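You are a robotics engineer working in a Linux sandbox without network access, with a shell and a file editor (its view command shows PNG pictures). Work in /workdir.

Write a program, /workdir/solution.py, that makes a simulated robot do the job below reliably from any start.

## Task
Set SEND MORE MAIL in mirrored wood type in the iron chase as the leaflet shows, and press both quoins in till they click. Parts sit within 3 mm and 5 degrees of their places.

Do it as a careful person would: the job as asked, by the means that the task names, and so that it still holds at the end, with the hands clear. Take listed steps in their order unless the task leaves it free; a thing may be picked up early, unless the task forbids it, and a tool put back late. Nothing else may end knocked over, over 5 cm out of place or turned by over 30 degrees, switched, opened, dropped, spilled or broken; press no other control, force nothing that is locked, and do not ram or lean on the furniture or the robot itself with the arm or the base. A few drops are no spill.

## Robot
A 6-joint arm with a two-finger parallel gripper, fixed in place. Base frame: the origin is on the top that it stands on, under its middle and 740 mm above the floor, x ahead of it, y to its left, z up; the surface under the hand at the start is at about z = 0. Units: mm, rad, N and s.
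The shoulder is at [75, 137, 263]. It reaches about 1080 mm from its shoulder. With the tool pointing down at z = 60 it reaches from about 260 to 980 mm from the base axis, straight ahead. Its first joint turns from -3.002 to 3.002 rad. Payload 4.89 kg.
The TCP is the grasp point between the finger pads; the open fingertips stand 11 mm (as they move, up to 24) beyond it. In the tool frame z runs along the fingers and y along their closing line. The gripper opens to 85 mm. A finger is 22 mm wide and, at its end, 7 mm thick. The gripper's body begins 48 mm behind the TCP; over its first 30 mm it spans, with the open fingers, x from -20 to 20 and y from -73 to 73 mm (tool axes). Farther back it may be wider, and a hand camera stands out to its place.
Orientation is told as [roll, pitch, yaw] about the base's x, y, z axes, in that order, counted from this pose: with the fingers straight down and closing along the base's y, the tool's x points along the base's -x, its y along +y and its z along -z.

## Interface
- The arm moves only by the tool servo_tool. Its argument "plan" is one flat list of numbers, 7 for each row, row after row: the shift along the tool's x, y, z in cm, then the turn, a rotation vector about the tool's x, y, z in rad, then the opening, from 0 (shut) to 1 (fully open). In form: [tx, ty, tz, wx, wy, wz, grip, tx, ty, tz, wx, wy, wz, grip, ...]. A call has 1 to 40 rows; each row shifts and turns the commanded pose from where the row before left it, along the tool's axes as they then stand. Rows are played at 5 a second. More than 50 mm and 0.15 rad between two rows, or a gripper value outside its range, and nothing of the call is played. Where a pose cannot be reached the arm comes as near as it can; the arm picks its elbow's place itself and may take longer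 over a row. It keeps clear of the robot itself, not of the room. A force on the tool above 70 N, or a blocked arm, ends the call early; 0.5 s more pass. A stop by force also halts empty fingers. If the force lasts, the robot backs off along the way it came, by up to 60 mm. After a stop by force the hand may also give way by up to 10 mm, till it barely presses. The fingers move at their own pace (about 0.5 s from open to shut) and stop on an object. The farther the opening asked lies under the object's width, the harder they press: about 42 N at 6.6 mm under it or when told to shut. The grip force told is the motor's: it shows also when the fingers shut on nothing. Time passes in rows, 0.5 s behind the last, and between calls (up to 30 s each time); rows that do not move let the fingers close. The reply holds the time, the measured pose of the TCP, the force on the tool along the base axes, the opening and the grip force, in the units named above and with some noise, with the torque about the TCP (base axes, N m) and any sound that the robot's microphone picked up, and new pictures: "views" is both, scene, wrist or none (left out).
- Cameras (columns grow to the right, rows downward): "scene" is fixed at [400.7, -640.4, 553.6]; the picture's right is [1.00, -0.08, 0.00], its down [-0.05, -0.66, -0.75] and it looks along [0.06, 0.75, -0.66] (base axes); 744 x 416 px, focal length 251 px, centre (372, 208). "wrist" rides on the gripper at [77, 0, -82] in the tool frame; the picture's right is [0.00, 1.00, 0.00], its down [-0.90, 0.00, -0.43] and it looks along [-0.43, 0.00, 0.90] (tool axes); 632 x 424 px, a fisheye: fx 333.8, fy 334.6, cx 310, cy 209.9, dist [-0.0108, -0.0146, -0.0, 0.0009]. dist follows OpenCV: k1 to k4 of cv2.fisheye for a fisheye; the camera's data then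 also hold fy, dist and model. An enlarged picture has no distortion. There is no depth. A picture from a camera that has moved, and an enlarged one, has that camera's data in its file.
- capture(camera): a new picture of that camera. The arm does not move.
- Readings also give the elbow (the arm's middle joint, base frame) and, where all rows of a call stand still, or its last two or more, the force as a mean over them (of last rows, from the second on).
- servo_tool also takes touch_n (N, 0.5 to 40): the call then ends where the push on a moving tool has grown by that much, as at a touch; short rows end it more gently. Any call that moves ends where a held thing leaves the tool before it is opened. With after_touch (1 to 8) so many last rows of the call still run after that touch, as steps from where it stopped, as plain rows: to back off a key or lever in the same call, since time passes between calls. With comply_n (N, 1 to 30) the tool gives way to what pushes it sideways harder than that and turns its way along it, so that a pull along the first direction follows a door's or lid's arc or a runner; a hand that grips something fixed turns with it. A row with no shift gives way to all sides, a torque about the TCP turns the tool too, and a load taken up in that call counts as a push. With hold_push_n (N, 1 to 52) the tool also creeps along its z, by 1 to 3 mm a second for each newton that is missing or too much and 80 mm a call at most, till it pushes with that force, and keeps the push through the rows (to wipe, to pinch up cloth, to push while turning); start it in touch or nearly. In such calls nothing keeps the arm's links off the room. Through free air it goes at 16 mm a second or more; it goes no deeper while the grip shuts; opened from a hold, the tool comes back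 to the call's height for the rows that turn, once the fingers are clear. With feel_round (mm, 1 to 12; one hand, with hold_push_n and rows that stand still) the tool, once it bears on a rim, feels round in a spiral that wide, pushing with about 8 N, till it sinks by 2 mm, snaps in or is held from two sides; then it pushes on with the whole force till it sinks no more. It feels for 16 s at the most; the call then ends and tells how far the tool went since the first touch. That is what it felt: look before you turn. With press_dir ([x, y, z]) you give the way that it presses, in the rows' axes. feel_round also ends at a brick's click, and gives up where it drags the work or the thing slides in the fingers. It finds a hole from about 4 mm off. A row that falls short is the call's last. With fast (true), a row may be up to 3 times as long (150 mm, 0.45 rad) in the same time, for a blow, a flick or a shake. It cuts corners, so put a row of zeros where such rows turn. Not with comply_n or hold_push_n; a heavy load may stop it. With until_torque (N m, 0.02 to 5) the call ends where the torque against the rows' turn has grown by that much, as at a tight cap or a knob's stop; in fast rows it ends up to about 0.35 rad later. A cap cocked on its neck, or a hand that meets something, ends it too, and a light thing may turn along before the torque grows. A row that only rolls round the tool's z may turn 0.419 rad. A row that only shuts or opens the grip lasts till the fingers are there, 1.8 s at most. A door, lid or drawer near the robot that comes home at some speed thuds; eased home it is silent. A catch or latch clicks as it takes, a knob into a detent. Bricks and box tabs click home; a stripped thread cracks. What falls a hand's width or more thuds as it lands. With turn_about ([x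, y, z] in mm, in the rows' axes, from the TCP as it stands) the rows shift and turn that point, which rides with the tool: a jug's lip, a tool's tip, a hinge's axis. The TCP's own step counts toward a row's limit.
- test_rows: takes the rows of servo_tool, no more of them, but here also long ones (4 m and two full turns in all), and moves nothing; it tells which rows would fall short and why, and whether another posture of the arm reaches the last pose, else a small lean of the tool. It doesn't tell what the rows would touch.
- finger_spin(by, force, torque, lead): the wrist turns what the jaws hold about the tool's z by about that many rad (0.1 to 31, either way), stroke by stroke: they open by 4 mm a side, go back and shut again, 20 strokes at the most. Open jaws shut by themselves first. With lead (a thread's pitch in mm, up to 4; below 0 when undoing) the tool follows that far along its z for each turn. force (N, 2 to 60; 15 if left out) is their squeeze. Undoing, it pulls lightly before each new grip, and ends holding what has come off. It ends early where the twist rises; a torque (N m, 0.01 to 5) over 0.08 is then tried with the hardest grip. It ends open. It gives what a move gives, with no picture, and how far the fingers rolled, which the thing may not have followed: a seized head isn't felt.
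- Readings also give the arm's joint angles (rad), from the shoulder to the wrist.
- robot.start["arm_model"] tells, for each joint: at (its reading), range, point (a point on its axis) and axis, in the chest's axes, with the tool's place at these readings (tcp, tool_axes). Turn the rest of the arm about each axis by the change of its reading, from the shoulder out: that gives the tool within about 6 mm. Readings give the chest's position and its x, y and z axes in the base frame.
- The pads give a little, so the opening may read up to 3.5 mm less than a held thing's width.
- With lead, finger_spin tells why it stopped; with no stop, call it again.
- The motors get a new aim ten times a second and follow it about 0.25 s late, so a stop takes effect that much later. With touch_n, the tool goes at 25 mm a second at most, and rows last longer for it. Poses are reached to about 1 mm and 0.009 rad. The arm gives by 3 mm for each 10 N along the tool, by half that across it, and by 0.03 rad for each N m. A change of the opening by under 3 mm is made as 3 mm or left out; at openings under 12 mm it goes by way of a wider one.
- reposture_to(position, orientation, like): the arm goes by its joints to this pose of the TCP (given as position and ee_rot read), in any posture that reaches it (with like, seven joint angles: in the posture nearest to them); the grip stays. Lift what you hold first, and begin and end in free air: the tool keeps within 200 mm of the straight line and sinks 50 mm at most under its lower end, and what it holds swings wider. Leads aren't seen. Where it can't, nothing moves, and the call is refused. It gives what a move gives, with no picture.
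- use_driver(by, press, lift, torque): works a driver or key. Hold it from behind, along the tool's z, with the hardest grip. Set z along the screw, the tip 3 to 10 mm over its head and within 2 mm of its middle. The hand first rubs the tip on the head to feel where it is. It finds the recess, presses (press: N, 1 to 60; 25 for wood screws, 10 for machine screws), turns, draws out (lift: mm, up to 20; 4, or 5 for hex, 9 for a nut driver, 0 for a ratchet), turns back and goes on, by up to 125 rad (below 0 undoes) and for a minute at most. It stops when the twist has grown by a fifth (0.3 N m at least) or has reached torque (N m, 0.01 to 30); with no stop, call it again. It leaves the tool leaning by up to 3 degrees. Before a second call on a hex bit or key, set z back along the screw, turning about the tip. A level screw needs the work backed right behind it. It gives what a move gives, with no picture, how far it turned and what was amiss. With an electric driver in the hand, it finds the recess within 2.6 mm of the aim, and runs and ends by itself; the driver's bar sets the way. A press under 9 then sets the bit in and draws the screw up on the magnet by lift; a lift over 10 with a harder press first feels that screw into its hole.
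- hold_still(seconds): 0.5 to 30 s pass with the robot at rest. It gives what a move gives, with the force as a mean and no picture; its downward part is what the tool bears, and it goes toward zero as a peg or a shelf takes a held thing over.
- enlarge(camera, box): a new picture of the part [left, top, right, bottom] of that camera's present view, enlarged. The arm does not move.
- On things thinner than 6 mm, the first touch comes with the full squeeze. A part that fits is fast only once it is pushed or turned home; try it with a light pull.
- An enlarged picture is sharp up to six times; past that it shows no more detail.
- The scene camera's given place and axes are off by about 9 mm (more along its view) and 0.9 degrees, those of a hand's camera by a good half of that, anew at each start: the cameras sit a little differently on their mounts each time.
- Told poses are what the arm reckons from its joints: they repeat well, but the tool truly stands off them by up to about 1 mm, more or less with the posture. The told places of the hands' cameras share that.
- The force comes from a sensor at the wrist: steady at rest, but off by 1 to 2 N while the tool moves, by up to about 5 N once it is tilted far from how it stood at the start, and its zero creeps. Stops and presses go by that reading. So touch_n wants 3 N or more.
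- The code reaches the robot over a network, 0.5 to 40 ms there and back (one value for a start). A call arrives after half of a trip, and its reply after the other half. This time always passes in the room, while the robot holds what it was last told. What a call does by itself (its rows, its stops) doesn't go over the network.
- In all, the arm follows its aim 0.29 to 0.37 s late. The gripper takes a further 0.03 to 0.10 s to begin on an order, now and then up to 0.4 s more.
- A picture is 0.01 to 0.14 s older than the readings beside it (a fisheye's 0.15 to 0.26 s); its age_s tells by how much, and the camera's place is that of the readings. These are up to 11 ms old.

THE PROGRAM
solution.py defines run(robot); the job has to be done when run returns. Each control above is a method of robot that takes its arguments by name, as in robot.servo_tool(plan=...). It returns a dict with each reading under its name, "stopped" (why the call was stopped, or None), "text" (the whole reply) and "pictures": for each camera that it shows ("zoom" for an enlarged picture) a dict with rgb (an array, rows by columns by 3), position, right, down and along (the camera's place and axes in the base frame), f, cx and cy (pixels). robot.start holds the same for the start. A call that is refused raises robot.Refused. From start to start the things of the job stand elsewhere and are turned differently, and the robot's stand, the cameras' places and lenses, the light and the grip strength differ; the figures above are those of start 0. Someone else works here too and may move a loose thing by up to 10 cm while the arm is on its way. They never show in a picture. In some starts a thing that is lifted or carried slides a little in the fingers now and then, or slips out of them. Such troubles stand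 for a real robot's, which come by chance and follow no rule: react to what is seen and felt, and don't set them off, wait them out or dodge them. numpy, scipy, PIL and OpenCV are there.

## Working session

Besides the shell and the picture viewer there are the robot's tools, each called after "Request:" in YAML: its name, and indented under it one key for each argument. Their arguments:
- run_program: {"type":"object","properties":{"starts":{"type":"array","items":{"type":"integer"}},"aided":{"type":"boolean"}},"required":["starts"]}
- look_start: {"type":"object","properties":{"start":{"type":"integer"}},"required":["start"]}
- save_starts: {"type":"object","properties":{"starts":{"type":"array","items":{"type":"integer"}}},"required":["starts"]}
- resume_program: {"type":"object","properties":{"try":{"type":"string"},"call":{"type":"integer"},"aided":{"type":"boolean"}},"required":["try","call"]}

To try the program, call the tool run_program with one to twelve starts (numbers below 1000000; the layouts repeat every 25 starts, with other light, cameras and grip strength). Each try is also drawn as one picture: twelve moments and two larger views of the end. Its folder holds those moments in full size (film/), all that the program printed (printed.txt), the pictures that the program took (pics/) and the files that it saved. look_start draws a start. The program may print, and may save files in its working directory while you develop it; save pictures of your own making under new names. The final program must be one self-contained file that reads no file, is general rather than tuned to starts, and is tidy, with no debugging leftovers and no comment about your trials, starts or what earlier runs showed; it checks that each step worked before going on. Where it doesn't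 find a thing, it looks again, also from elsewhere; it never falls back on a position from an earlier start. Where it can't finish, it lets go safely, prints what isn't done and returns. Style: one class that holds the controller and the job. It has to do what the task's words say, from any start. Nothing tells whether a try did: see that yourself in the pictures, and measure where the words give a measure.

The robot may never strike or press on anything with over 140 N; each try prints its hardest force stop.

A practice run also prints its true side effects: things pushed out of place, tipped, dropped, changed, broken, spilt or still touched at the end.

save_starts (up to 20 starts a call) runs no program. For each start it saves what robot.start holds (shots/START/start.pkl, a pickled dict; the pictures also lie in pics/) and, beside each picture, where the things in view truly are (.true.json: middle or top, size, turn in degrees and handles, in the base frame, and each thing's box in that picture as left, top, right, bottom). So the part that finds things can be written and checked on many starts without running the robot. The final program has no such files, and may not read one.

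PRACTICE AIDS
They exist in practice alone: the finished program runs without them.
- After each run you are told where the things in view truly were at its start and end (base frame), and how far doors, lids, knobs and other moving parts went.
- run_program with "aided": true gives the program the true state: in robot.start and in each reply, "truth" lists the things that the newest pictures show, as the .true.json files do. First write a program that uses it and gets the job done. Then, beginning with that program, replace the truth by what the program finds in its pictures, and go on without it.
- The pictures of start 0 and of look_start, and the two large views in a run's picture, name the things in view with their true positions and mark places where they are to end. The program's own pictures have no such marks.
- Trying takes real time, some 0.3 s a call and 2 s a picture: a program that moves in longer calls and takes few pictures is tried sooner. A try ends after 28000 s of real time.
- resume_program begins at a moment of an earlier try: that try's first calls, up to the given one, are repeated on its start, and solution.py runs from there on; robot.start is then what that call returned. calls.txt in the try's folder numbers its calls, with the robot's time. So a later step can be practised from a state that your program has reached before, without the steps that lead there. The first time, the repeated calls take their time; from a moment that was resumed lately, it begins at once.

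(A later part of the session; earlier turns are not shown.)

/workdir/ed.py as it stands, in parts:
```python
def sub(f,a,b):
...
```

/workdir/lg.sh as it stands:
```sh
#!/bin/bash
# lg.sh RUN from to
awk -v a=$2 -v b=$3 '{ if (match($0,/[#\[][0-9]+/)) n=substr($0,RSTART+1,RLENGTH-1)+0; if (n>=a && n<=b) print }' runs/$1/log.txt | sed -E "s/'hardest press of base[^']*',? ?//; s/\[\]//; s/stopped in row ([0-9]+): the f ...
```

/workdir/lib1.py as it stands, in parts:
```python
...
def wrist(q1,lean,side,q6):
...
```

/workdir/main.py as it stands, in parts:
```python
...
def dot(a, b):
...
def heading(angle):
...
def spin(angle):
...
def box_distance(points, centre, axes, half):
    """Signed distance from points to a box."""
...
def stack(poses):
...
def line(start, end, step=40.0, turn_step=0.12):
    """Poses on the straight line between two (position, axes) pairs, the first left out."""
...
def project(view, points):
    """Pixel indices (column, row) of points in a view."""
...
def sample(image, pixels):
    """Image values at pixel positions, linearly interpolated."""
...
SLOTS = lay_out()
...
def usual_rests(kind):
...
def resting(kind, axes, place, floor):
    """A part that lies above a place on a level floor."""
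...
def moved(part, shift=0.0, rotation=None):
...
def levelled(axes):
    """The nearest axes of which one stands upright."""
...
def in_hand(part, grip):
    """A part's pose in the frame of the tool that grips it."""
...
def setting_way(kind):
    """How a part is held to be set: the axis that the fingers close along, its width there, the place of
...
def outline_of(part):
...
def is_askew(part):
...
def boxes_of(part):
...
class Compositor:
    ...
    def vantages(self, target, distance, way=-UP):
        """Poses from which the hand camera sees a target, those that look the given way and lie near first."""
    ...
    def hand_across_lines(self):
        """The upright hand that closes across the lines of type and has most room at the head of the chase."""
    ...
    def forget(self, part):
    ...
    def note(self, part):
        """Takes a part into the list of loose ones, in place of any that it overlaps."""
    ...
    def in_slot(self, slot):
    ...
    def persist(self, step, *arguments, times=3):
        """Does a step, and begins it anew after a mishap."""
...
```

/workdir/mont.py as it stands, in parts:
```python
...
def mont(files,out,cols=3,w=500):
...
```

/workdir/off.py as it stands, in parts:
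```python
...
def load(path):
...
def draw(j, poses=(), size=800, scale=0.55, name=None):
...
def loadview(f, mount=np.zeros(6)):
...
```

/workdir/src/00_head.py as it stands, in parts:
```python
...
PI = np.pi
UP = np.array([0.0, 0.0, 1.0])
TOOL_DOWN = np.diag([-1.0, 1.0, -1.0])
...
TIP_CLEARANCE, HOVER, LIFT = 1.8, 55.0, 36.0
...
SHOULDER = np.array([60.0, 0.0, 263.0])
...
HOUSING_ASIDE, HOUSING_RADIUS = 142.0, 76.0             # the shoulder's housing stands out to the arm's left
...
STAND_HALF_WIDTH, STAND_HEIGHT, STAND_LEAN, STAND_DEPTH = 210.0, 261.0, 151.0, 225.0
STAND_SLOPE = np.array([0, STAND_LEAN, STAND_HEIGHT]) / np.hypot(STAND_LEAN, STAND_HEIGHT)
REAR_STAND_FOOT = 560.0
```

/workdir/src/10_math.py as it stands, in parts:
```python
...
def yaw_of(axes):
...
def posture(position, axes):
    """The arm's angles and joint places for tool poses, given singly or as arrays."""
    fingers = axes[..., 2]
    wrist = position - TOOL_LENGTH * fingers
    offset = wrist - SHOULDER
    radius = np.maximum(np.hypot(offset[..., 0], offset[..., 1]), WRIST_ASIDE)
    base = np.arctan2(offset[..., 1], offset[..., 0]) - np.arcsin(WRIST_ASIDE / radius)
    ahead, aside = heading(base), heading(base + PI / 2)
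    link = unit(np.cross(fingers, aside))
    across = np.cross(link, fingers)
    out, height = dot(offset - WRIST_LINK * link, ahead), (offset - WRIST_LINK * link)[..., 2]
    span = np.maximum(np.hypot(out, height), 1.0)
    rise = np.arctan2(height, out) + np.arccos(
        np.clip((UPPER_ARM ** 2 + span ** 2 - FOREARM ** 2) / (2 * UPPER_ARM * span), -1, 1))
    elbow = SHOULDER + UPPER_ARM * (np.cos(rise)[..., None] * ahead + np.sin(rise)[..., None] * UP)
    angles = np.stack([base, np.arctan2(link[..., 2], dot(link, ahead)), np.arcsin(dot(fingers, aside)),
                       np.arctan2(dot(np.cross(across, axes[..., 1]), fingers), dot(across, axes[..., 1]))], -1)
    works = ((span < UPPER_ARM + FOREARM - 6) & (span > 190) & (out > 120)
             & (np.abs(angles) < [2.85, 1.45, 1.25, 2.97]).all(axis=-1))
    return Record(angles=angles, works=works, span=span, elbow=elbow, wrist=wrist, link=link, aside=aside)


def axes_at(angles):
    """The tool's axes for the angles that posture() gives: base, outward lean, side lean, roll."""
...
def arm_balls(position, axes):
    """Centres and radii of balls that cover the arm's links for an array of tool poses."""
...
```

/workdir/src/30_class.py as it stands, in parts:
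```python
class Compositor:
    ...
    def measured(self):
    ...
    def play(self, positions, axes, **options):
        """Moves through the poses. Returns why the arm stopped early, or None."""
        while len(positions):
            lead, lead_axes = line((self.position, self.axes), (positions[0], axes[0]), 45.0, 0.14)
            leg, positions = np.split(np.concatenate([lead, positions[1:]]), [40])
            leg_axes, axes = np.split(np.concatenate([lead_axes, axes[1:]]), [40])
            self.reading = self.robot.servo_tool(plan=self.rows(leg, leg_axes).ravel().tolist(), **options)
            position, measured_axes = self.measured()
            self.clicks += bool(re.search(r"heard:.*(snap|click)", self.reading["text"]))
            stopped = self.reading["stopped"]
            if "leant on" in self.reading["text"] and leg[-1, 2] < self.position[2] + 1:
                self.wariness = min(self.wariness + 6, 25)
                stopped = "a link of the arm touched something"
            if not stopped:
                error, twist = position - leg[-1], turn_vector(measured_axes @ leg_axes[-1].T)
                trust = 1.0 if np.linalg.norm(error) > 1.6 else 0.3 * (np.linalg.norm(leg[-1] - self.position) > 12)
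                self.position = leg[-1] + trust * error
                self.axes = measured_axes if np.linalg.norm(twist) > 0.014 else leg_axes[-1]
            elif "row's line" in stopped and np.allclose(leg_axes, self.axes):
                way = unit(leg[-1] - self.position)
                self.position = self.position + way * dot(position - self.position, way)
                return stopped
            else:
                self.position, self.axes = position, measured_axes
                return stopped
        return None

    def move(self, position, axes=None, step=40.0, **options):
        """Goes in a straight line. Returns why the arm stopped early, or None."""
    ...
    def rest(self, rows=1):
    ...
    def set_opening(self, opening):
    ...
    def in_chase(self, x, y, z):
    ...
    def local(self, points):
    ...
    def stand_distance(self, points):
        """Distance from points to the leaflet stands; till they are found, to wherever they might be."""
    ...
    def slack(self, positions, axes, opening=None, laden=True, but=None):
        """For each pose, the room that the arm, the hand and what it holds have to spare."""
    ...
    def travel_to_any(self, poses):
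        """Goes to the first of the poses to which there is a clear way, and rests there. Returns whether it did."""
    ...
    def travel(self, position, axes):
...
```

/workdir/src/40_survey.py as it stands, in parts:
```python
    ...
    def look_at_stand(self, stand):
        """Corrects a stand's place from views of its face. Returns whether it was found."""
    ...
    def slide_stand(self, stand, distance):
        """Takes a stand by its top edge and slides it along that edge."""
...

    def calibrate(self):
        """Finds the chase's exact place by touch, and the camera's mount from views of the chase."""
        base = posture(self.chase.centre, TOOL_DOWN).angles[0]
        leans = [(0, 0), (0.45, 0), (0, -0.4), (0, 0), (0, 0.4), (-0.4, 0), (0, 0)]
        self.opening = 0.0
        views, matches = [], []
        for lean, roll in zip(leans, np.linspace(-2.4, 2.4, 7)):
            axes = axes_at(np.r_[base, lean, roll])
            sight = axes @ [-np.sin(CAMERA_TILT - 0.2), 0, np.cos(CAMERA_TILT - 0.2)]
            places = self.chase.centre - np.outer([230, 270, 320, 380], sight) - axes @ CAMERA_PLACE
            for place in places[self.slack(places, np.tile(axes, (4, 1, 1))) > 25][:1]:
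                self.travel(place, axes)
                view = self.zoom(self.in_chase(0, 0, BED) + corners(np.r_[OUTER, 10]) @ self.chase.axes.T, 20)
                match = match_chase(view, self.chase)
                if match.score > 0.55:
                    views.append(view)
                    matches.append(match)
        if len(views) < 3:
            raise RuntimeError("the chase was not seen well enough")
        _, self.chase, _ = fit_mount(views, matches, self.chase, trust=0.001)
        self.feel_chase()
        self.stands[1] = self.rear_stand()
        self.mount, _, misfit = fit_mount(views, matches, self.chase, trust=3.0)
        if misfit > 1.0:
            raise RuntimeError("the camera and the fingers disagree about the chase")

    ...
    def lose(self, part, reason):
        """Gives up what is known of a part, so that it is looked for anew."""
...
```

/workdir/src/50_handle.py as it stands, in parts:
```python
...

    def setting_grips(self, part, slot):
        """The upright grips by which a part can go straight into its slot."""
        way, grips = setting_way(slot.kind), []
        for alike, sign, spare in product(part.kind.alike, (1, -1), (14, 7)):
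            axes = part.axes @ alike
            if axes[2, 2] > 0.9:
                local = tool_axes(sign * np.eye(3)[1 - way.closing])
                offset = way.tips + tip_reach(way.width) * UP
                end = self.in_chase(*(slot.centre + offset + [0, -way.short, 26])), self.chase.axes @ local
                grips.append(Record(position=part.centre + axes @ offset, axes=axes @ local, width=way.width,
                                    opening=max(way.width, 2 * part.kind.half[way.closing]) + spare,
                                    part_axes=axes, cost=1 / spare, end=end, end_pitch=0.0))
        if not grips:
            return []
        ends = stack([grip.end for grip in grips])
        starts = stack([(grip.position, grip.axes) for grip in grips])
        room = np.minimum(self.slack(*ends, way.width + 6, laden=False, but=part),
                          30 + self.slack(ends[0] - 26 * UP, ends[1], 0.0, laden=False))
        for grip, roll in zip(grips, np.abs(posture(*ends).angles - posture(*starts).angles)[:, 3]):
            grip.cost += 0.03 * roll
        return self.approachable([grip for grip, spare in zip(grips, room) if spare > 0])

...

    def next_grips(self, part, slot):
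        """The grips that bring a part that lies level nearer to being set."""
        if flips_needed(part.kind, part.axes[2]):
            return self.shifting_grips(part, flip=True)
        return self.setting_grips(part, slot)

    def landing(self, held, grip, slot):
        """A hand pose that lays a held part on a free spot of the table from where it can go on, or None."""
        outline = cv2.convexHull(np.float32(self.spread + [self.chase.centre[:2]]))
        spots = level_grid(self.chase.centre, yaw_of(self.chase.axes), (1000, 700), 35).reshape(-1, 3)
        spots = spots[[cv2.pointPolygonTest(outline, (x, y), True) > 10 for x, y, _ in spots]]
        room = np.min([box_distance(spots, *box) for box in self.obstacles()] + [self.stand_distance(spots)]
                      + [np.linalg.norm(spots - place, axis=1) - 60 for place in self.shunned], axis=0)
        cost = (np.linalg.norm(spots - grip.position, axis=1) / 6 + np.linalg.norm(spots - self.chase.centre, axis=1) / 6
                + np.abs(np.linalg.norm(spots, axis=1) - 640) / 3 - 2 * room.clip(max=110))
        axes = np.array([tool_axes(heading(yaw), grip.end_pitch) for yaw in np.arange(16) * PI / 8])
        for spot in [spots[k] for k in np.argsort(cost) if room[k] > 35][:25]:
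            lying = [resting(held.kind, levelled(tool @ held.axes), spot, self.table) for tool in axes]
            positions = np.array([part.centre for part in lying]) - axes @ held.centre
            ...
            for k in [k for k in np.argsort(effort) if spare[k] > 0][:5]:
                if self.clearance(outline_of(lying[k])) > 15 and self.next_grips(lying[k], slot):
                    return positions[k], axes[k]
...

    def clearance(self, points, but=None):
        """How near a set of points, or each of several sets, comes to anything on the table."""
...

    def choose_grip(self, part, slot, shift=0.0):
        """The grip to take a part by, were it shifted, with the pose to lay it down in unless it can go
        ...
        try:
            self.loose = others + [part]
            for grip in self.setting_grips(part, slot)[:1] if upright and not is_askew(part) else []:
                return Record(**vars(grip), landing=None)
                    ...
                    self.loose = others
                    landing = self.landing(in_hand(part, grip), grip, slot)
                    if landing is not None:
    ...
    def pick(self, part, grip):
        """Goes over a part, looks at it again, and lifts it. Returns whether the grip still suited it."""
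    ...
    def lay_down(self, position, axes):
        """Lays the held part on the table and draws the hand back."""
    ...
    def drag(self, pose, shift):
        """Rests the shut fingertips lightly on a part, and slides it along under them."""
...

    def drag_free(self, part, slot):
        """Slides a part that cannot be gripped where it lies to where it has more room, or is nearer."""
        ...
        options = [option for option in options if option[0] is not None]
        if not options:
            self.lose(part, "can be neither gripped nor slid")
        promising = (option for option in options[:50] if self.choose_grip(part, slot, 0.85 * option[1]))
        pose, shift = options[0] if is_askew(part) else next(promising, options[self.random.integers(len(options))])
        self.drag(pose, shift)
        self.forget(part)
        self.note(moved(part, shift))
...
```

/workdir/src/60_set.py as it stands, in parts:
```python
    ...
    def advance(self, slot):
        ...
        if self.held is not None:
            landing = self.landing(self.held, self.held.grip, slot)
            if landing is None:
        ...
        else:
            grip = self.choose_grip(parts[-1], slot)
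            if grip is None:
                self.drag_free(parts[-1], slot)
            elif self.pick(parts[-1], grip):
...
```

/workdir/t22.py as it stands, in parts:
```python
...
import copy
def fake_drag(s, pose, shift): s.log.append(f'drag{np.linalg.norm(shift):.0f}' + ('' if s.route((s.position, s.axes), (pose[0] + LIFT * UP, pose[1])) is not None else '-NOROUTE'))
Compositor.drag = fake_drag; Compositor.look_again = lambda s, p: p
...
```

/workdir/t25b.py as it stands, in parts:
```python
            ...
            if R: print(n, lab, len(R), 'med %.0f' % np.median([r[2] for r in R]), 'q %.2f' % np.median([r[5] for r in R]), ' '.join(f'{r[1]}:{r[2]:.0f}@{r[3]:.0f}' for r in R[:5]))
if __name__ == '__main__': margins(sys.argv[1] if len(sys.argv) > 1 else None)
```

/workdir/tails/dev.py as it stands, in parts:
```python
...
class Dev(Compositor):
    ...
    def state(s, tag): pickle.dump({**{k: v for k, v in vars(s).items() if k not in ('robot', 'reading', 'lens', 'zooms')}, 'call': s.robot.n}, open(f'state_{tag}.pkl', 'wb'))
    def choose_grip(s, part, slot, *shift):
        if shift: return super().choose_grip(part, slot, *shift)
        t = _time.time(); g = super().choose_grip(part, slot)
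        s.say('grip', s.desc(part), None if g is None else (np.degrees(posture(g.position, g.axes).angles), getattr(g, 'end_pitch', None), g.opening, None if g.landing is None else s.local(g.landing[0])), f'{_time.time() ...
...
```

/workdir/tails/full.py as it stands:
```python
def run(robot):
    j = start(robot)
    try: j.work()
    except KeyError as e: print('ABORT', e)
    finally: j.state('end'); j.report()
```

```bash
cd /workdir && python3 - <<'E'
from ed import *
sub('10_math.py', "[2.85, 1.45, 1.25, 2.97]", "[2.85, 1.45, 1.04, 2.97]")
sub('30_class.py', """            if "leant on" in self.reading["text"] and leg[-1, 2] < self.position[2] + 1:
                self.wariness = min(self.wariness + 6, 25)
                stopped = "a link of the arm touched something"
""", """            leant = "leant on" in self.reading["text"] and leg[-1, 2] < self.position[2] + 1
            if leant or "out of reach" in self.reading["text"] and np.linalg.norm(position - leg[-1]) > 5:
                self.wariness = min(self.wariness + 6, 25)
                stopped = "a link of the arm has no room"
""")
E
./build.sh tails/full.py; cat > t29.py <<'E'
from off import *
from mont import mont
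ims=[]
for run in sys.argv[1:]:
    j=load(f'runs/{run}/state_s00.pkl'); p=max(j.loose,key=lambda p:np.linalg.norm(p.centre))
    print(run,'chase',j.chase.centre,np.degrees(yaw_of(j.chase.axes)).round(1),'robot',j.local(SHOULDER),'stands',[(j.local(s.centre),hasattr(s,'home')) for s in j.stands], 'far',p.kind.name,j.local(p.centre))
    base=posture(p.centre,TOOL_DOWN).angles[0]
    grid=np.array(list(product([base],np.radians(np.arange(0,71,10)),np.radians(np.arange(-50,51,25)),[0.])))
    ax=axes_at(grid); pos=p.centre+10*UP-24*ax[:,:,2]
    c,r,w=arm_balls(pos,ax)
    for s in j.stands: print((stand_distance(c,s)-r).min(axis=1).round().astype(int).reshape(-1,5).T)
    print(posture(pos,ax).span.round().astype(int).reshape(-1,5).T)
    k=5*4+2; ims.append(draw(j,[(pos[k],ax[k])],700,.42))
mont(ims,'v/a.png',2,700)
E
python3 t29.py 032_start6 032_start8
```

```text
032_start6 chase [689.4 -81.6  -0.1] 45.0 robot [-387.2  502.8  263.1] stands [(array([ 30.5, 134. ,   0.1]), True), (array([ 38.7, 556.5,   0. ]), True)] far quoin [ 402.6 -198.2    9. ]
[[ -49  -55  -63  -73  -84  -96 -108 -119]
 [ -49  -50  -52  -54  -56  -66  -82  -97]
 [ -62  -67  -70  -80  -62  -56  -69  -93]
 [ -72  -75  -80  -87  -74  -69  -81 -103]
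 [ -59  -62  -67  -73  -82  -91 -102 -112]]
[[ -60  -64  -69  -75  -82  -90  -97 -104]
 [ -40  -42  -46  -52  -58  -66  -74  -82]
 [ -42  -46  -50  -55  -42  -38  -48  -61]
 [ -47  -50  -51  -53  -48  -46  -49  -58]
 [ -39  -39  -38  -37  -40  -43  -46  -45]]
[[996 967 942 923 912 909 917 934]
 [968 928 893 864 845 836 837 849]
 [948 903 863 830 807 794 792 802]
 [939 898 862 832 812 802 803 814]
 [945 914 888 867 855 852 859 876]]
032_start8 chase [689.2 -82.2  -1. ] 45.0 robot [-387.1  502.7  264. ] stands [(array([  0.1, 129.5,   1. ]), True), (array([ 40., 557.,   0.]), True)] far side strip [ 278.8 -249.5    8. ]
[[-65 -64 -65 -65 -66 -70 -84 -96]
 [-69 -70 -77 -70 -44 -51 -74 -93]
 [-64 -70 -46   2  10   0 -23 -57]
 [-40 -43 -25   3   8   0 -16 -44]
 [-50 -53 -57 -52 -39 -43 -60 -88]]
[[-52 -55 -60 -63 -66 -70 -73 -76]
 [-45 -49 -52 -51 -30 -34 -47 -60]
 [-40 -43 -30  -3   1  -4 -17 -36]
 [-34 -34 -26  -9  -6 -11 -20 -28]
 [-18 -18 -18 -16 -12 -12 -14 -17]]
[[947 917 893 874 863 861 869 887]
 [917 877 842 814 795 786 789 802]
 [896 851 811 779 756 743 743 754]
 [887 846 809 780 760 750 752 765]
 [893 862 836 815 803 800 808 826]]
```

View /workdir/v/a.png

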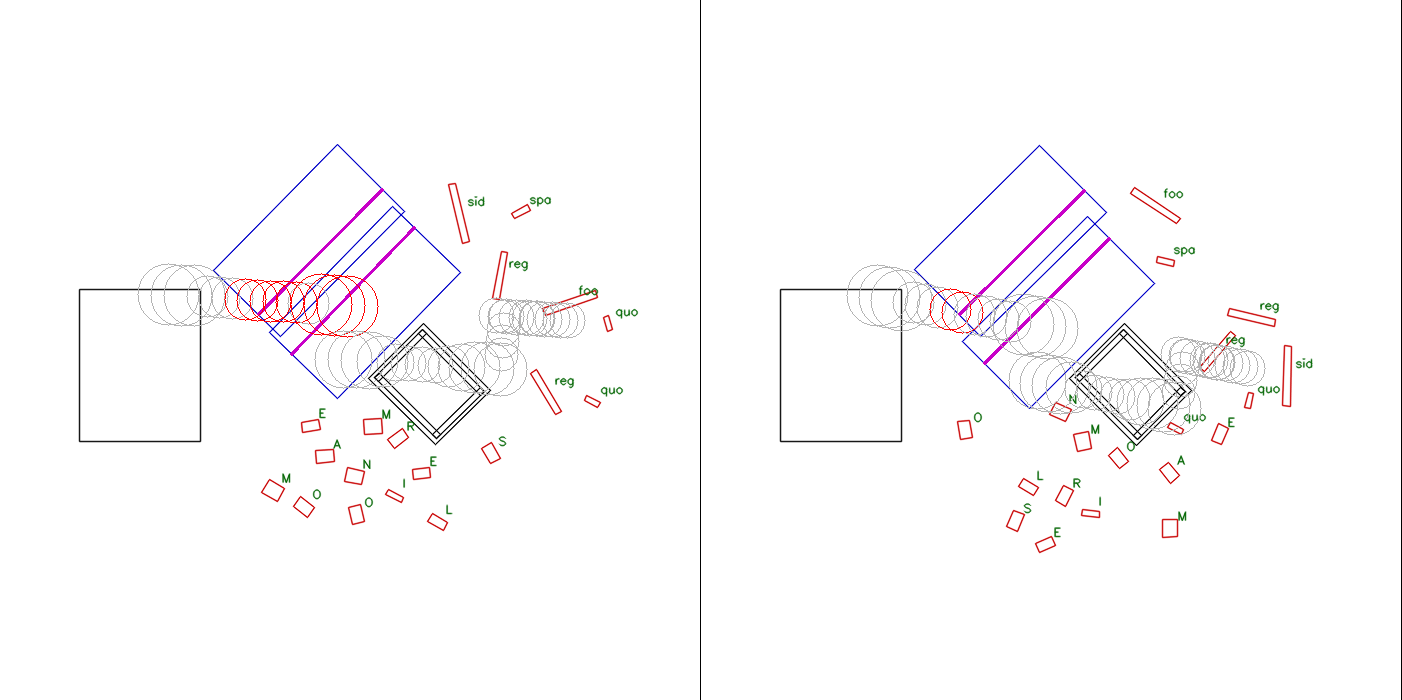

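```bash
cd /workdir && sed -n 104,152p src/40_survey.py; grep -n STAND runs/032_start6/log.txt runs/032_start8/log.txt runs/030_start3/log.txt runs/034_start9/log.txt| cut -c1-170; ./lg.sh 032_start6 38 62 130
```

```text
    def look_at_stand(self, stand):
        """Corrects a stand's place from views of its face. Returns whether it was found."""
        poses = list(product(np.arange(-80, 81, 8), np.arange(-60, 61, 6), np.arange(-0.15, 0.16, 0.03)))
        outline = stand.centre + corners([STAND_HALF_WIDTH, 0, 0]) @ stand.axes.T
        outline[::2] += stand.axes @ [0, STAND_LEAN, STAND_HEIGHT]
        lens = remounted(self.lens, self.mount)
        for distance in (480, 420, 540):
            choices = self.vantages(stand.centre + stand.axes @ [0, 30, 100], distance)
            choices = [(position, axes) for position, axes in choices
                       if dot(position + axes @ CAMERA_PLACE - stand.centre, stand.axes[:, 1]) < 100
                       and is_seen(lens, project(lens, (outline - position) @ axes)).all()]
            if self.travel_to_any(choices):
                score, found = fit_stand([self.look()], stand, poses)
                if score > 0.5:
                    stand.centre, stand.axes = found.centre, found.axes
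                    return True
        return False

    def slide_stand(self, stand, distance):
        """Takes a stand by its top edge and slides it along that edge."""
        along, slope = stand.axes[:, 0], stand.axes @ STAND_SLOPE
        edge = stand.centre + stand.axes @ [0, STAND_LEAN, STAND_HEIGHT]
        self.opening = 45.0
        choices = [(edge + aside * along + HOVER * slope, np.column_stack([x, np.cross(x, slope), -slope]))
                   for aside, x in product((0, 50, -50, 100, -100), (along, -along))]
        if not self.travel_to_any([(position, axes) for position, axes in choices if self.slack(
                position + np.outer([0, distance], along), np.array([axes, axes])).min() > 5]):
            raise RuntimeError("the top of a leaflet stand cannot be reached")
        if not self.move(self.position - (HOVER - 4) * slope, step=5.0, touch_n=4.0):
            self.set_opening(0.0)
            self.rest(2)
            start = self.measured()[0]
            self.move(self.position + distance * along, step=4.0, touch_n=20.0)
            stand.centre = stand.centre + dot(self.measured()[0] - start, along) * along
            self.set_opening(45.0)
        self.move(self.position + HOVER * slope, step=15.0)

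    def shoulder_room(self, stand, distance=0.0):
        """The room that a stand, slid by some distance, leaves the shoulder wherever the hand may have to go."""
        base = posture(self.chase.centre, TOOL_DOWN).angles[0]
        housing = SHOULDER + HOUSING_ASIDE * heading(base + PI / 2 + np.linspace(-1.4, 0.6, 60))
        return stand_distance(housing - distance * stand.axes[:, 0], stand).min() - HOUSING_RADIUS

    def make_room(self):
        """Slides the stands aside where the arm's shoulder would push them."""
        for stand in self.stands:
            if self.shoulder_room(stand) > 40 and stand is not self.stands[0] or not self.look_at_stand(stand):
                continue
            stand.home = stand.centre
runs/032_start6/log.txt:43:[42] STAND True [ 31.4 138.    0.1] -> [ 30.5 134.    0.1] 0.8 room 81.0
runs/032_start6/log.txt:46:[44] STAND True [ -0. 560.   0.] -> [ -1.  557.3   0. ] 179.8 room -19.0
runs/032_start6/log.txt:56:[53] STAND True [ 38.7 557.2   0. ] -> [ 38.7 556.5   0. ] -179.7 room 18.0
runs/032_start8/log.txt:43:[42] STAND True [  4.1 130.8   1. ] -> [  0.1 129.5   1. ] 0.0 room 63.0
runs/032_start8/log.txt:46:[44] STAND True [  0. 560.   0.] -> [  3. 558.   0.] 179.6 room -17.0
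runs/032_start8/log.txt:56:[53] STAND True [ 41.  557.7   0. ] -> [ 40. 557.   0.] 179.8 room 17.0
runs/030_start3/log.txt:43:[42] STAND True [-17.2 147.7   0.3] -> [-19.3 145.7   0.3] -0.3 room 39.0
runs/030_start3/log.txt:46:[44] STAND True [  0.8 558.8   0.3] -> [ -0.2 558.8   0.3] -180.0 room -18.0
runs/030_start3/log.txt:56:[53] STAND True [ 39.7 558.8   0.3] -> [ 38.7 558.8   0.3] -179.8 room 17.0
runs/030_start3/log.txt:914:[701] STAND True [ -0.2 558.6   0.3] -> [  0.8 557.9   0.3] 179.8 room -18.0
runs/034_start9/log.txt:43:[42] STAND True [-39.6 142.3   0.7] -> [-38.6 142.3   0.7] 1.4 room 62.0
runs/034_start9/log.txt:46:[44] STAND True [ -0. 560.   0.] -> [ -2. 562.   0.] -179.8 room -14.0
runs/034_start9/log.txt:56:[53] STAND True [ 36.  562.1   0. ] -> [ 35.  563.4   0. ] -179.2 room 17.0
 #38 t74 rows7 T [0.4 77.6 33.9] F [1.0, -0.3, 1.6] op 0.0 32.8 ['STOP6
 #39 t75 rows1 [-0.1 74.2 33.8] F [-0.9, 0.4, 0.8] op 0.0 32.8 
 #40 t76 rows2 [0.3 74.6 94.3] F [-0.1, 0.0, -0.1] op 0.0 32.5 
 #41 t82 rows22 [87.7 220.3 478.2] F [-0.1, 0.7, 0.4] op 0.0 32.4 
 #42 capture
[42] STAND True [31.4 138. 0.1] -> [30.5 134. 0.1] 0.8 room 81.0
 #43 t86 rows16 [29.3 601.6 478.1] F [-0.7, 0.6, 0.9] op 0.0 33.1 
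 #44 capture
[44] STAND True [-0. 560. 0.] -> [-1. 557.3 0. ] 179.8 room -19.0
 #45 t93 rows30 [-1.1 379. 308.4] F [0.1, -0.9, 2.3] op 44.8 0.1 
 #46 t96 rows11 T [-1.5 404.4 265.3] F [1.0, -0.9, 1.8] op 44.8 0.0 
 #47 t97 rows1 [-1.6 403.9 265.4] F [1.3, -2.1, 4.5] op 2.8 36.1 
 #48 t98 rows2 [-1.6 403.9 265.4] F [1.1, -1.7, 4.2] op 2.8 36.5 
 #49 t101 rows10 T [38.1 403.8 265.2] F [0.2, -3.1, 2.4] op 2.8 36.4 
 #50 t102 rows1 [38.8 404.5 265.3] F [0.7, -1.9, 1.6] op 44.8 0.1 
 #51 t103 rows4 [38.8 376.8 312.7] F [0.7, -0.9, 1.4] op 44.8 0.0 
 #52 t109 rows25 [12.6 454.8 478.4] F [0.3, -0.5, 0.8] op 44.8 0.0 
 #53 capture
[53] STAND True [38.7 557.2 0. ] -> [38.7 556.5 0. ] -179.7 room 18.0
 #54 t114 rows21 [-68.8 -70.5 343.8] F [-0.7, -0.8, 1.1] op 84.8 0.0 
 #55 capture
 #56 enlarge
[56] note L at [-217.4 -245.1 10. ] up [0. 0. 1.] yaw 14.4 q 0.76
 #57 enlarge
 #58 enlarge
[58] note O at [-341.9 -96.6 10. ] up [0. 0. 1.] yaw -31.3 q 0.77
 #59 enlarge
 #60 enlarge
[60] note I at [-246. -129.4 10. ] up [0. 0. 1.] yaw -163.0 q 0.76
 #61 enlarge
 #62 enlarge
```

```bash
cd /workdir && ls runs/032_start6/pics | head -30 | tr '\n' ' '; python3 - <<'E'
from off import *
import glob
from mont import mont
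ims=[]
for run in ('032_start6','032_start8','031_start4','034_start9'):
    j=load(f'runs/{run}/state_s00.pkl')
    fs=sorted(glob.glob(f'runs/{run}/pics/*wrist.png'))
    best=None
    for f in fs[:12]:
        v=loadview(f,j.mount); d=np.linalg.norm(j.local(v.position)[:2]-[0,560])
        if best is None or d<best[0]: best=(d,v,f)
    v=best[1]; print(best[2], j.local(v.position))
    xs,ys=np.meshgrid(np.arange(-700,700,2.),np.arange(1000,100,-2.))
    P=j.chase.centre+np.stack([xs,ys,0*xs+5],-1)@j.chase.axes.T
    im=sample(v.rgb,project(v,P.reshape(-1,3))).reshape(xs.shape+(3,))[...,::-1].astype(np.uint8).copy()
    for y in (335,560): cv2.line(im,(0,(1000-y)//2),(700,(1000-y)//2),(0,0,255),1)
    for x in (-500,-210,210,500): cv2.line(im,((x+700)//2,0),((x+700)//2,450),(0,0,255),1)
    ims.append(im)
mont(ims,'v/a.png',2,700)
E
```

```text
000_scene.json 000_scene.png 000_wrist.json 000_wrist.png 003_wrist.json 003_wrist.png 006_wrist.json 006_wrist.png 009_zoom.json 009_zoom.png 011_zoom.json 011_zoom.png 014_zoom.json 014_zoom.png 016_zoom.json 016_zoom.png 019_zoom.json 019_zoom.png 021_zoom.json 021_zoom.png 024_zoom.json 024_zoom.png 053_wrist.json 053_wrist.png 055_wrist.json 055_wrist.png 067_wrist.json 067_wrist.png 069_wrist.json 069_wrist.png runs/032_start6/pics/055_wrist.png [ 38.7 552.6 578.7]
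runs/032_start8/pics/056_wrist.png [ 31.4 555.5 580.2]
runs/031_start4/pics/000_wrist.png [ 37.3 224.4 331.9]
runs/034_start9/pics/069_wrist.png [  8.7 513.1 581.1]
```

View /workdir/v/a.png

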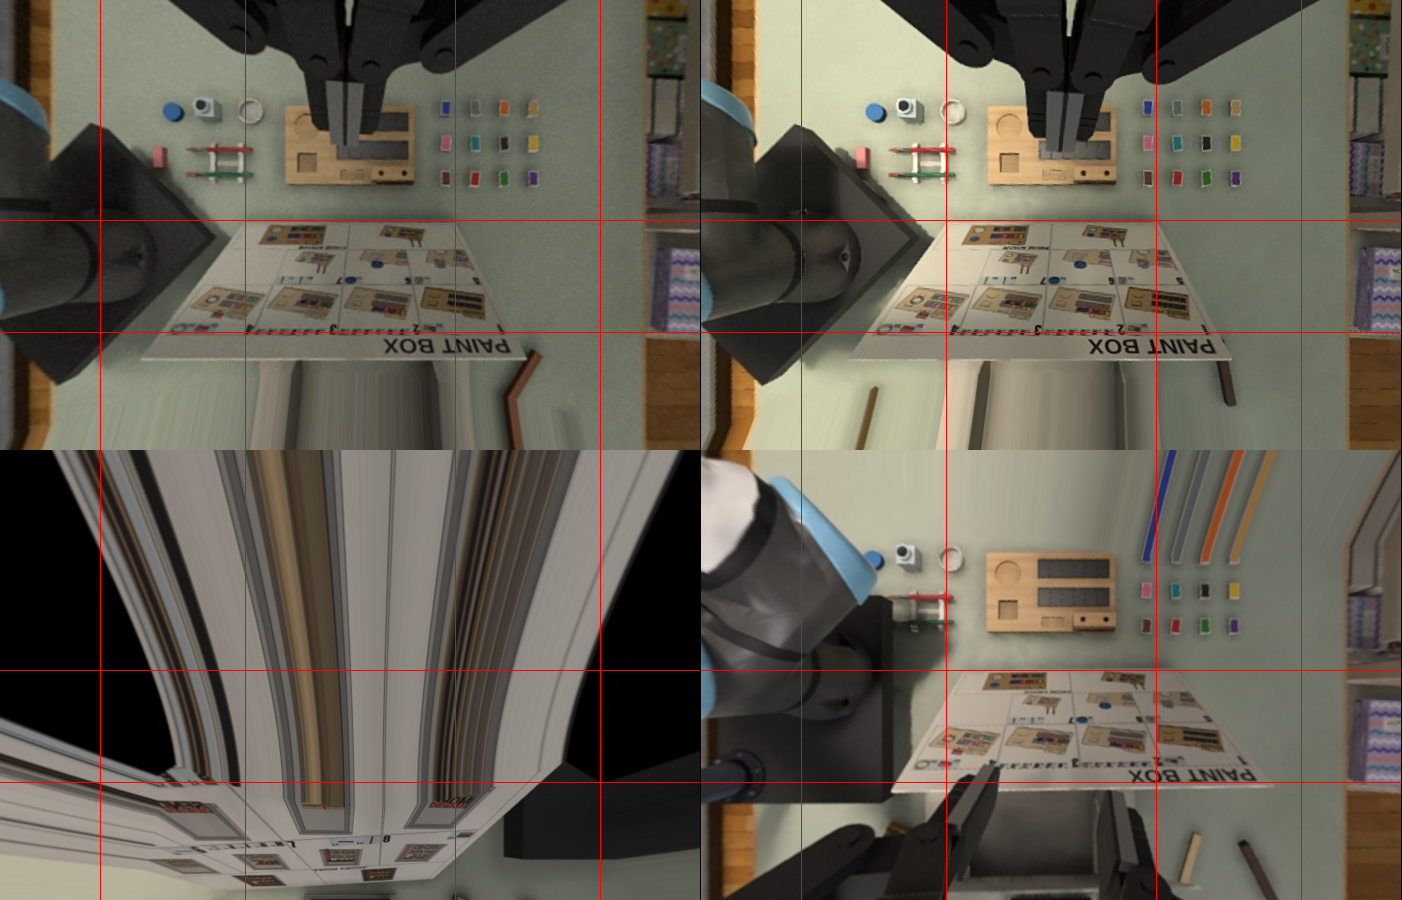

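```bash
cd /workdir && cp -r src src_ctx7a && grep -n "def moved" -A6 src/*.py && python3 - <<'E'
from ed import *
import re
# slots are looked up by kind
sub('50_handle.py', '''    def setting_grips(self, part, slot):
        """The upright grips by which a part can go straight into its slot."""
        way, grips = setting_way(slot.kind), []
''', '''    def setting_grips(self, part):
        """The upright grips by which a part can go straight into the next slot for its kind."""
        slot = min((slot for slot in SLOTS if slot.kind is part.kind), key=lambda slot: slot.number in self.forme)
        way, grips = setting_way(slot.kind), []
''')
s = open('src/50_handle.py').read()
for a, b in (("next_grips(self, part, slot)", "next_grips(self, part)"), ("self.setting_grips(part, slot)", "self.setting_grips(part)"), ("landing(self, held, grip, slot)", "landing(self, held, grip)"),
             ("self.next_grips(lying[k], slot)", "self.next_grips(lying[k])"), ("in_hand(part, grip), grip, slot)", "in_hand(part, grip), grip)"),
             ("choose_grip(self, part, slot, shift=0.0)", "choose_grip(self, part, shift=0.0, to_set=True)"), ("drag_free(self, part, slot)", "drag_free(self, part)"),
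             ("self.choose_grip(part, slot, 0.85", "self.choose_grip(part, 0.85"), ("if upright and not is_askew(part) else []", "if to_set and upright and not is_askew(part) else []")):
    assert a in s, a; s = s.replace(a, b)
open('src/50_handle.py', 'w').write(s)
sub('50_handle.py', '''        if not options:
            self.lose(part, "can be neither gripped nor slid")
        promising = (option for option in options[:50] if self.choose_grip(part, 0.85 * option[1]))
        pose, shift = options[0] if is_askew(part) else next(promising, options[self.random.integers(len(options))])
        self.drag(pose, shift)
''', '''        promising = next((option for option in options[:50]
                          if is_askew(part) or self.choose_grip(part, 0.85 * option[1])), None)
        if promising is None and self.make_way(part):
            return
        if not options:
            self.lose(part, "can be neither gripped nor slid")
        pose, shift = promising or options[self.random.integers(len(options))]
        self.drag(pose, shift)
''')
s = open('src/50_handle.py').read().rstrip('\n') + '''

    def move_aside(self, part):
        grip = self.choose_grip(part, to_set=False)
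        if grip is None:
            raise RuntimeError(f"the {part.kind.name} lies in the way of a leaflet stand")
        if self.pick(part, grip):
            self.lay_down(*grip.landing)

    def stand_shifts(self, part):
        """The least shifts of the stands, away from the robot or back, that let the arm get at a part."""
        base = posture(part.centre, TOOL_DOWN).angles[0]
        axes = axes_at(np.array(list(product([base], (0, 0.25, 0.45, 0.6, 0.75, 0.9), (-0.25, 0, 0.25), [0]))))
        centres, radii, works = arm_balls(part.centre - 15 * axes[..., 2], axes)
        away = -np.sign(self.local(SHOULDER)[0]) * self.chase.axes[:, 0]
        wanted, choices, costs = self.wariness + self.random.uniform(20, 35), [], []
        for stand in self.stands:
            shifts = [distance * away for distance in range(-380, 381, 20)
                      if dot(stand.home - stand.centre, away) - 15 < distance
                      < STAND_RANGE - dot(stand.centre - self.chase.centre, away)]
            shifts = [0 * away] + [shift for shift in shifts if self.shoulder_room(moved(stand, shift)) > 10]
            room = np.array([np.minimum((stand_distance(centres - shift, stand) - radii).min(axis=1),
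                                        stand_distance(part.centre - shift, stand) - 50) for shift in shifts])
            cost = np.linalg.norm(shifts, axis=1)[:, None] + 20 * (wanted - room).clip(0)
            choices.append(np.array(shifts)[cost.argmin(axis=0)])
            costs.append(cost.min(axis=0))
        best = np.argmin(np.sum(costs, axis=0) + 1e4 * ~works)
        return [shifts[best] for shifts in choices]

    def make_way(self, part):
        """Takes a step towards having the stands out of the arm's way to a part. Returns whether they were in it."""
        moves = [(stand, shift) for stand, shift in zip(self.stands, self.stand_shifts(part)) if shift.any()]
        for stand, shift in moves:
            places = [moved(stand, share * shift) for share in (0.3, 0.6, 1.0)]
            self.shunned += [places[-1].centre + stand.axes @ [x, 40, 0] for x in range(-210, 211, 70)]
            for other in self.loose:
                gaps = [stand_distance(outline_of(other), place).min() for place in [stand] + places]
                if other is not part and min(gaps) < min(12, gaps[0] - 2):
                    self.move_aside(other)
                    return True
        for stand, shift in moves:
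            self.slide_stand(stand, shift)
        return bool(moves)
'''
open('src/50_handle.py', 'w').write(s)
s = open('src/60_set.py').read()
for a, b in (("self.held.grip, slot)", "self.held.grip)"), ("self.choose_grip(parts[-1], slot)", "self.choose_grip(parts[-1])"), ("self.drag_free(parts[-1], slot)", "self.drag_free(parts[-1])")):
    assert a in s, a; s = s.replace(a, b)
open('src/60_set.py', 'w').write(s)
sub('00_head.py', "REAR_STAND_FOOT = 560.0\n", "REAR_STAND_FOOT = 560.0\nSTAND_RANGE = 370.0                                     # how far aside a stand can be slid on the table\n")
s = open('src/40_survey.py').read()
a, b = s.index("    def slide_stand("), s.index("    def calibrate(")
s = s[:a] + '''    def slide_stand(self, stand, shift):
        """Takes a stand by its top edge, slides it over the table, and looks where it has got to."""
        along, slope = stand.axes[:, 0], stand.axes @ STAND_SLOPE
        edge = stand.centre + stand.axes @ [0, STAND_LEAN, STAND_HEIGHT]
        self.opening = 45.0
        choices = [(edge + aside * along + HOVER * slope, np.column_stack([x, np.cross(x, slope), -slope]))
                   for aside, x in product((0, 50, -50, 100, -100, 150, -150), (along, -along))]
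        if not self.travel_to_any([(position, axes) for position, axes in choices if self.slack(
                position + np.outer(np.linspace(0, 1, 6), shift), np.tile(axes, (6, 1, 1))).min() > 5]):
            raise RuntimeError("the top of a leaflet stand cannot be reached")
        if not self.move(self.position - (HOVER - 4) * slope, step=5.0, touch_n=4.0):
            self.set_opening(0.0)
            self.rest(2)
            start = self.measured()[0]
            self.move(self.position + shift, step=5.0, touch_n=20.0)
            stand.centre = stand.centre + (self.measured()[0] - start) * [1, 1, 0]
            self.set_opening(45.0)
        self.move(self.position + HOVER * slope, step=15.0)
        self.look_at_stand(stand)

    def shoulder_room(self, stand):
        """The room that a stand leaves the shoulder, wherever the hand may have to go."""
        base = posture(self.chase.centre, TOOL_DOWN).angles[0]
        housing = SHOULDER + HOUSING_ASIDE * heading(base + PI / 2 + np.linspace(-1.4, 0.6, 60))
        return stand_distance(housing, stand).min() - HOUSING_RADIUS

    def make_room(self):
        """Slides the stands aside where the arm's shoulder would push them."""
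        for stand in self.stands:
            if stand is self.stands[0] or self.shoulder_room(stand) < 40:
                self.look_at_stand(stand)
            vars(stand).setdefault("home", stand.centre)
            for _ in range(3):
                if self.shoulder_room(stand) < 10:
                    shifts = np.outer(sorted(range(-150, 151, 2), key=abs), self.chase.axes[:, 0])
                    self.slide_stand(stand, shifts[np.argmax([self.shoulder_room(moved(stand, shift)) > 16
                                                              for shift in shifts])])

    def put_stands_back(self):
        for stand in self.stands:
            for _ in range(3):
                shift = (getattr(stand, "home", stand.centre) - stand.centre) * [1, 1, 0]
                if np.linalg.norm(shift) > 15:
                    self.slide_stand(stand, shift)

''' + s[b:]
open('src/40_survey.py', 'w').write(s)
E
sed -i 's/def choose_grip(s, part, slot, \*shift):/def choose_grip(s, part, *shift, **k):/; s/super().choose_grip(part, slot, \*shift)/super().choose_grip(part, *shift)/; s/g = super().choose_grip(part, slot)/g = super().choose_grip(part, **k)/' tails/dev.py
./build.sh tails/full.py; python3 - <<'E'
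from off import *
import glob
for f in ['runs/031_start0','runs/031_start1','runs/031_start2','runs/030_start3','runs/031_start4']+glob.glob('runs/032_*')+['runs/034_start9']:
    j=load(f+'/state_s00.pkl'); print(f[5:], j.chase.centre, np.degrees(yaw_of(j.chase.axes)).round(), j.local(SHOULDER), [(j.local(s.centre)[:2], np.degrees(yaw_of(j.chase.axes.T@s.axes)).round(1)) for s in j.stands])
E
```

```text
src/25_parts.py:83:def moved(part, shift=0.0, rotation=None):
src/25_parts.py-84-    return Record(**{**vars(part), "centre": part.centre + shift,
src/25_parts.py-85-                     "axes": part.axes if rotation is None else rotation @ part.axes})
src/25_parts.py-86-
src/25_parts.py-87-
src/25_parts.py-88-def levelled(axes):
src/25_parts.py-89-    """The nearest axes of which one stands upright."""
031_start0 [760.1 -81.6  -0.3] 45.0 [-437.2  552.8  263.3] [(array([ -9.4, 148.9]), np.float64(-1.0)), (array([  0., 560.]), np.float64(180.0))]
031_start1 [689.9 -10.7   0.6] 45.0 [-437.7  453.1  262.4] [(array([ -1.5, 129.7]), np.float64(-0.2)), (array([ -0. , 558.7]), np.float64(179.7))]
031_start2 [760.5 -82.    0.4] 45.0 [-438.6  552.3  262.6] [(array([ -1.1, 129.8]), np.float64(-0.0)), (array([  0., 560.]), np.float64(180.0))]
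030_start3 [689.3 -81.   -0.3] 45.0 [-387.7  502.3  263.3] [(array([-19.3, 145.7]), np.float64(-0.3)), (array([ 38.7, 558.8]), np.float64(-179.8))]
031_start4 [ 345.2 -470.    -0.1] 90.0 [470.  285.1 263.1] [(array([-43.5, 128.5]), np.float64(3.5)), (array([  0., 560.]), np.float64(180.0))]
032_start6 [689.4 -81.6  -0.1] 45.0 [-387.2  502.8  263.1] [(array([ 30.5, 134. ]), np.float64(0.8)), (array([ 38.7, 556.5]), np.float64(-179.7))]
032_start8 [689.2 -82.2  -1. ] 45.0 [-387.1  502.7  264. ] [(array([  0.1, 129.5]), np.float64(0.0)), (array([ 40., 557.]), np.float64(179.8))]
032_start5 [654.   24.5  -0.2] 45.0 [-437.6  402.4  263.2] [(array([-20.3, 148.1]), np.float64(0.1)), (array([  7.9, 556. ]), np.float64(180.0))]
032_start7 [647.2 -18.1   0.1] 135.0 [427.3 403.1 262.9] [(array([ 13.4, 147.3]), np.float64(-0.6)), (array([ -0., 560.]), np.float64(180.0))]
034_start9 [ 430.2 -544.3   -0.7] 0.0 [-369.2  545.   263.7] [(array([-38.6, 142.3]), np.float64(1.4)), (array([ 35. , 563.4]), np.float64(-179.2))]
```

```bash
cd /workdir && python3 - <<'E'
from ed import *
sub('50_handle.py', "[places[-1].centre + stand.axes @ [x, 40, 0] for x in range(-210, 211, 70)]", "[places[-1].centre + stand.axes @ [x, y, 0] for x in range(-210, 211, 70) for y in (30, 150)]")
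E
./build.sh tails/full.py; cat > sim.py <<'E'
"""Offline mock of the physical steps: runs the real planning logic."""
from off import *
import copy
class Mock(Compositor):
    class robot: Refused = KeyError
    def play(s, positions, axes, **k): s.position, s.axes = positions[-1], axes[-1]; s.reading = dict(position=s.position, opening=s.opening)
    def measured(s): return s.position, s.axes
    def look_again(s, p): return p
    def look_at_stand(s, stand):
        lens = None; ok = any(s.vantages(stand.centre + stand.axes @ [0, 30, 100], d) for d in (480, 420)); s.log.append('look' + str(ok)); return True
    def pick(s, part, grip):
        s.opening = grip.opening; s.travel(grip.position - HOVER * grip.axes[:, 2], grip.axes); s.forget(part)
        s.held = in_hand(part, grip); s.held.grip = grip; s.opening = grip.width; s.position = grip.position + LIFT * UP; return True
    def check_held(s): pass
    def lay_down(s, pos, ax):
        s.travel(pos + LIFT * UP, ax); held, s.held = s.held, None; s.log.append('shift-' + held.kind.name[:4])
        s.note(resting(held.kind, levelled(ax @ held.axes), pos + ax @ held.centre, s.table)); s.position = pos - HOVER * ax[:, 2]
    def set_part(s, slot):
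        end = s.held.grip.end; s.travel(end[0] + 10 * UP, end[1]); s.held = None; s.position = end[0] + 30 * UP; s.forme[slot.number] = s.in_slot(slot)
    def drag(s, pose, shift):
        s.opening = 0.0; s.travel(pose[0] + LIFT * UP, pose[1]); s.position = s.position + shift; s.log.append(f'drag{np.linalg.norm(shift):.0f}')
    def slide_stand(s, stand, shift):
        s.log.append(f'slide{[x is stand for x in s.stands].index(True)}:{(shift @ s.chase.axes)[0]:.0f}'); super().slide_stand(stand, shift)
    def look_for(s, kind, around): s.loose.append(s.gone); s.log.append('refind')
    def lose(s, part, reason): s.gone = part; super().lose(part, reason)
    def check_surplus(s): pass
    def fell_into_place(s, *a): return False
    def get_clear(s): pass
    def on_trouble(s, t): s.log.append('!' + str(t)[:40])
def mock(path):
    j = load(path); j.__class__ = Mock; j.log = []
    for s in j.stands: vars(s).setdefault('home', s.centre)
    return j
def fill(j, slot):
    j.log = []
    try: j.persist(j.fill, slot, times=3); return True
    except RuntimeError: return False
if __name__ == '__main__':
  if sys.argv[1] == 'full':
    for path in sys.argv[2:]:
        j = mock(f'runs/{path}/state_s00.pkl'); T = time.time(); print(path)
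        for slot in SLOTS:
            if not [p for p in j.loose if p.kind is slot.kind]: print('  no', slot.kind.name); continue
            ok = fill(j, slot)
            if not ok or any(not l.startswith('shift') for l in j.log) or len(j.log) > 2: print('  ', slot.number, slot.kind.name, ok, j.log, flush=True)
        j.log = []; j.put_stands_back(); print('  back', j.log, round(time.time() - T), 's')
  else:
    n, RMIN, RMAX = map(int, sys.argv[1].split(","))
    for path in sys.argv[2:]:
        j0 = mock(f'runs/{path}/state_s00.pkl'); rng = np.random.default_rng(5); T = time.time(); bad = drags = slides = k = 0
        while k < n:
            slot = SLOTS[rng.choice([5, 12, 4, 16, 17, 15, 14])]
            loc = np.r_[rng.uniform(-520, 520), rng.uniform(-380, 280), 0]; c = j0.in_chase(*loc); r = np.linalg.norm(c)
            if np.linalg.norm(loc) > 520 or not RMIN < r < RMAX or (loc[0] > 0) == bool(slot.kind.face) and abs(loc[0]) > 200: continue
            part = resting(slot.kind, spin(rng.uniform(0, 6.3)) @ usual_rests(slot.kind)[-1], c, j0.table)
            j = copy.copy(j0); j.stands = [copy.copy(s) for s in j0.stands]; j.shunned = []; j.forme = {}; j.spread = list(j0.spread)
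            j.loose = [p for p in j0.loose if p.kind is not slot.kind and box_distance(outline_of(part), *boxes_of(p)[0]).min() > 25]
            if j.clearance(outline_of(part)) < 15: continue
            k += 1; j.note(part); j.position, j.axes = j.in_chase(0, -60, 120), j.hand_across_lines()
            slot = [s for s in SLOTS if s.kind is slot.kind][0]
            ok = fill(j, slot); drags += any('drag' in l for l in j.log); slides += any('slide' in l for l in j.log)
            if not ok or len(j.log) > 8 or any('!' in l or 'False' in l for l in j.log): bad += not ok; print('  ', ok, slot.kind.name, loc.round(), round(r), j.log[:14], flush=True)
        print(path, 'bad', bad, 'drags', drags, 'slides', slides, 'of', n, round(time.time() - T), 's', flush=True)
E
(python3 sim.py full 032_start6 031_start0 034_start9 > /tmp/a.txt 2>&1 &); python3 sim.py full 032_start8 031_start1 031_start4; sleep 20; cat /tmp/a.txt
```

```text
032_start8
  no D
   15 side strip True ['shift-foot', 'slide0:200', 'lookTrue', 'slide1:80', 'lookTrue', 'drag160']
  back ['slide0:-200', 'lookTrue', 'slide1:-117', 'lookTrue'] 27 s
031_start1
   9 reglet True ['drag70', 'shift-regl', 'shift-regl']
   17 quoin True ['drag70', 'shift-quoi', 'shift-quoi']
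  back [] 24 s
031_start4
   3 D True ['drag22', 'shift-D']
  back [] 32 s
032_start6
  no D
   17 quoin True ['slide0:260', 'lookTrue', 'slide1:140', 'lookTrue', 'shift-quoi', 'shift-quoi']
   18 quoin True ['drag70', 'shift-quoi']
  back ['slide0:-260', 'lookTrue', 'slide1:-180', 'lookTrue'] 17 s
031_start0
   9 reglet True ['drag12', 'shift-regl', 'shift-regl']
  back [] 6 s
034_start9
   5 M True ['!there is no clear way for the arm', 'shift-M']
  back ['slide1:-37', 'lookTrue'] 21 s
```

```bash
cd /workdir; mkdir -p /tmp/w && cp main.py off.py sim.py /tmp/w/ && ln -sfn /workdir/runs /tmp/w/runs && cd /tmp/w && (OMP_NUM_THREADS=1 nohup python3 sim.py 14,1000,1170 032_start6 031_start0 031_start4 032_start7 034_start9 > /tmp/a.txt 2>&1 &)
```

```text
(no output)
```

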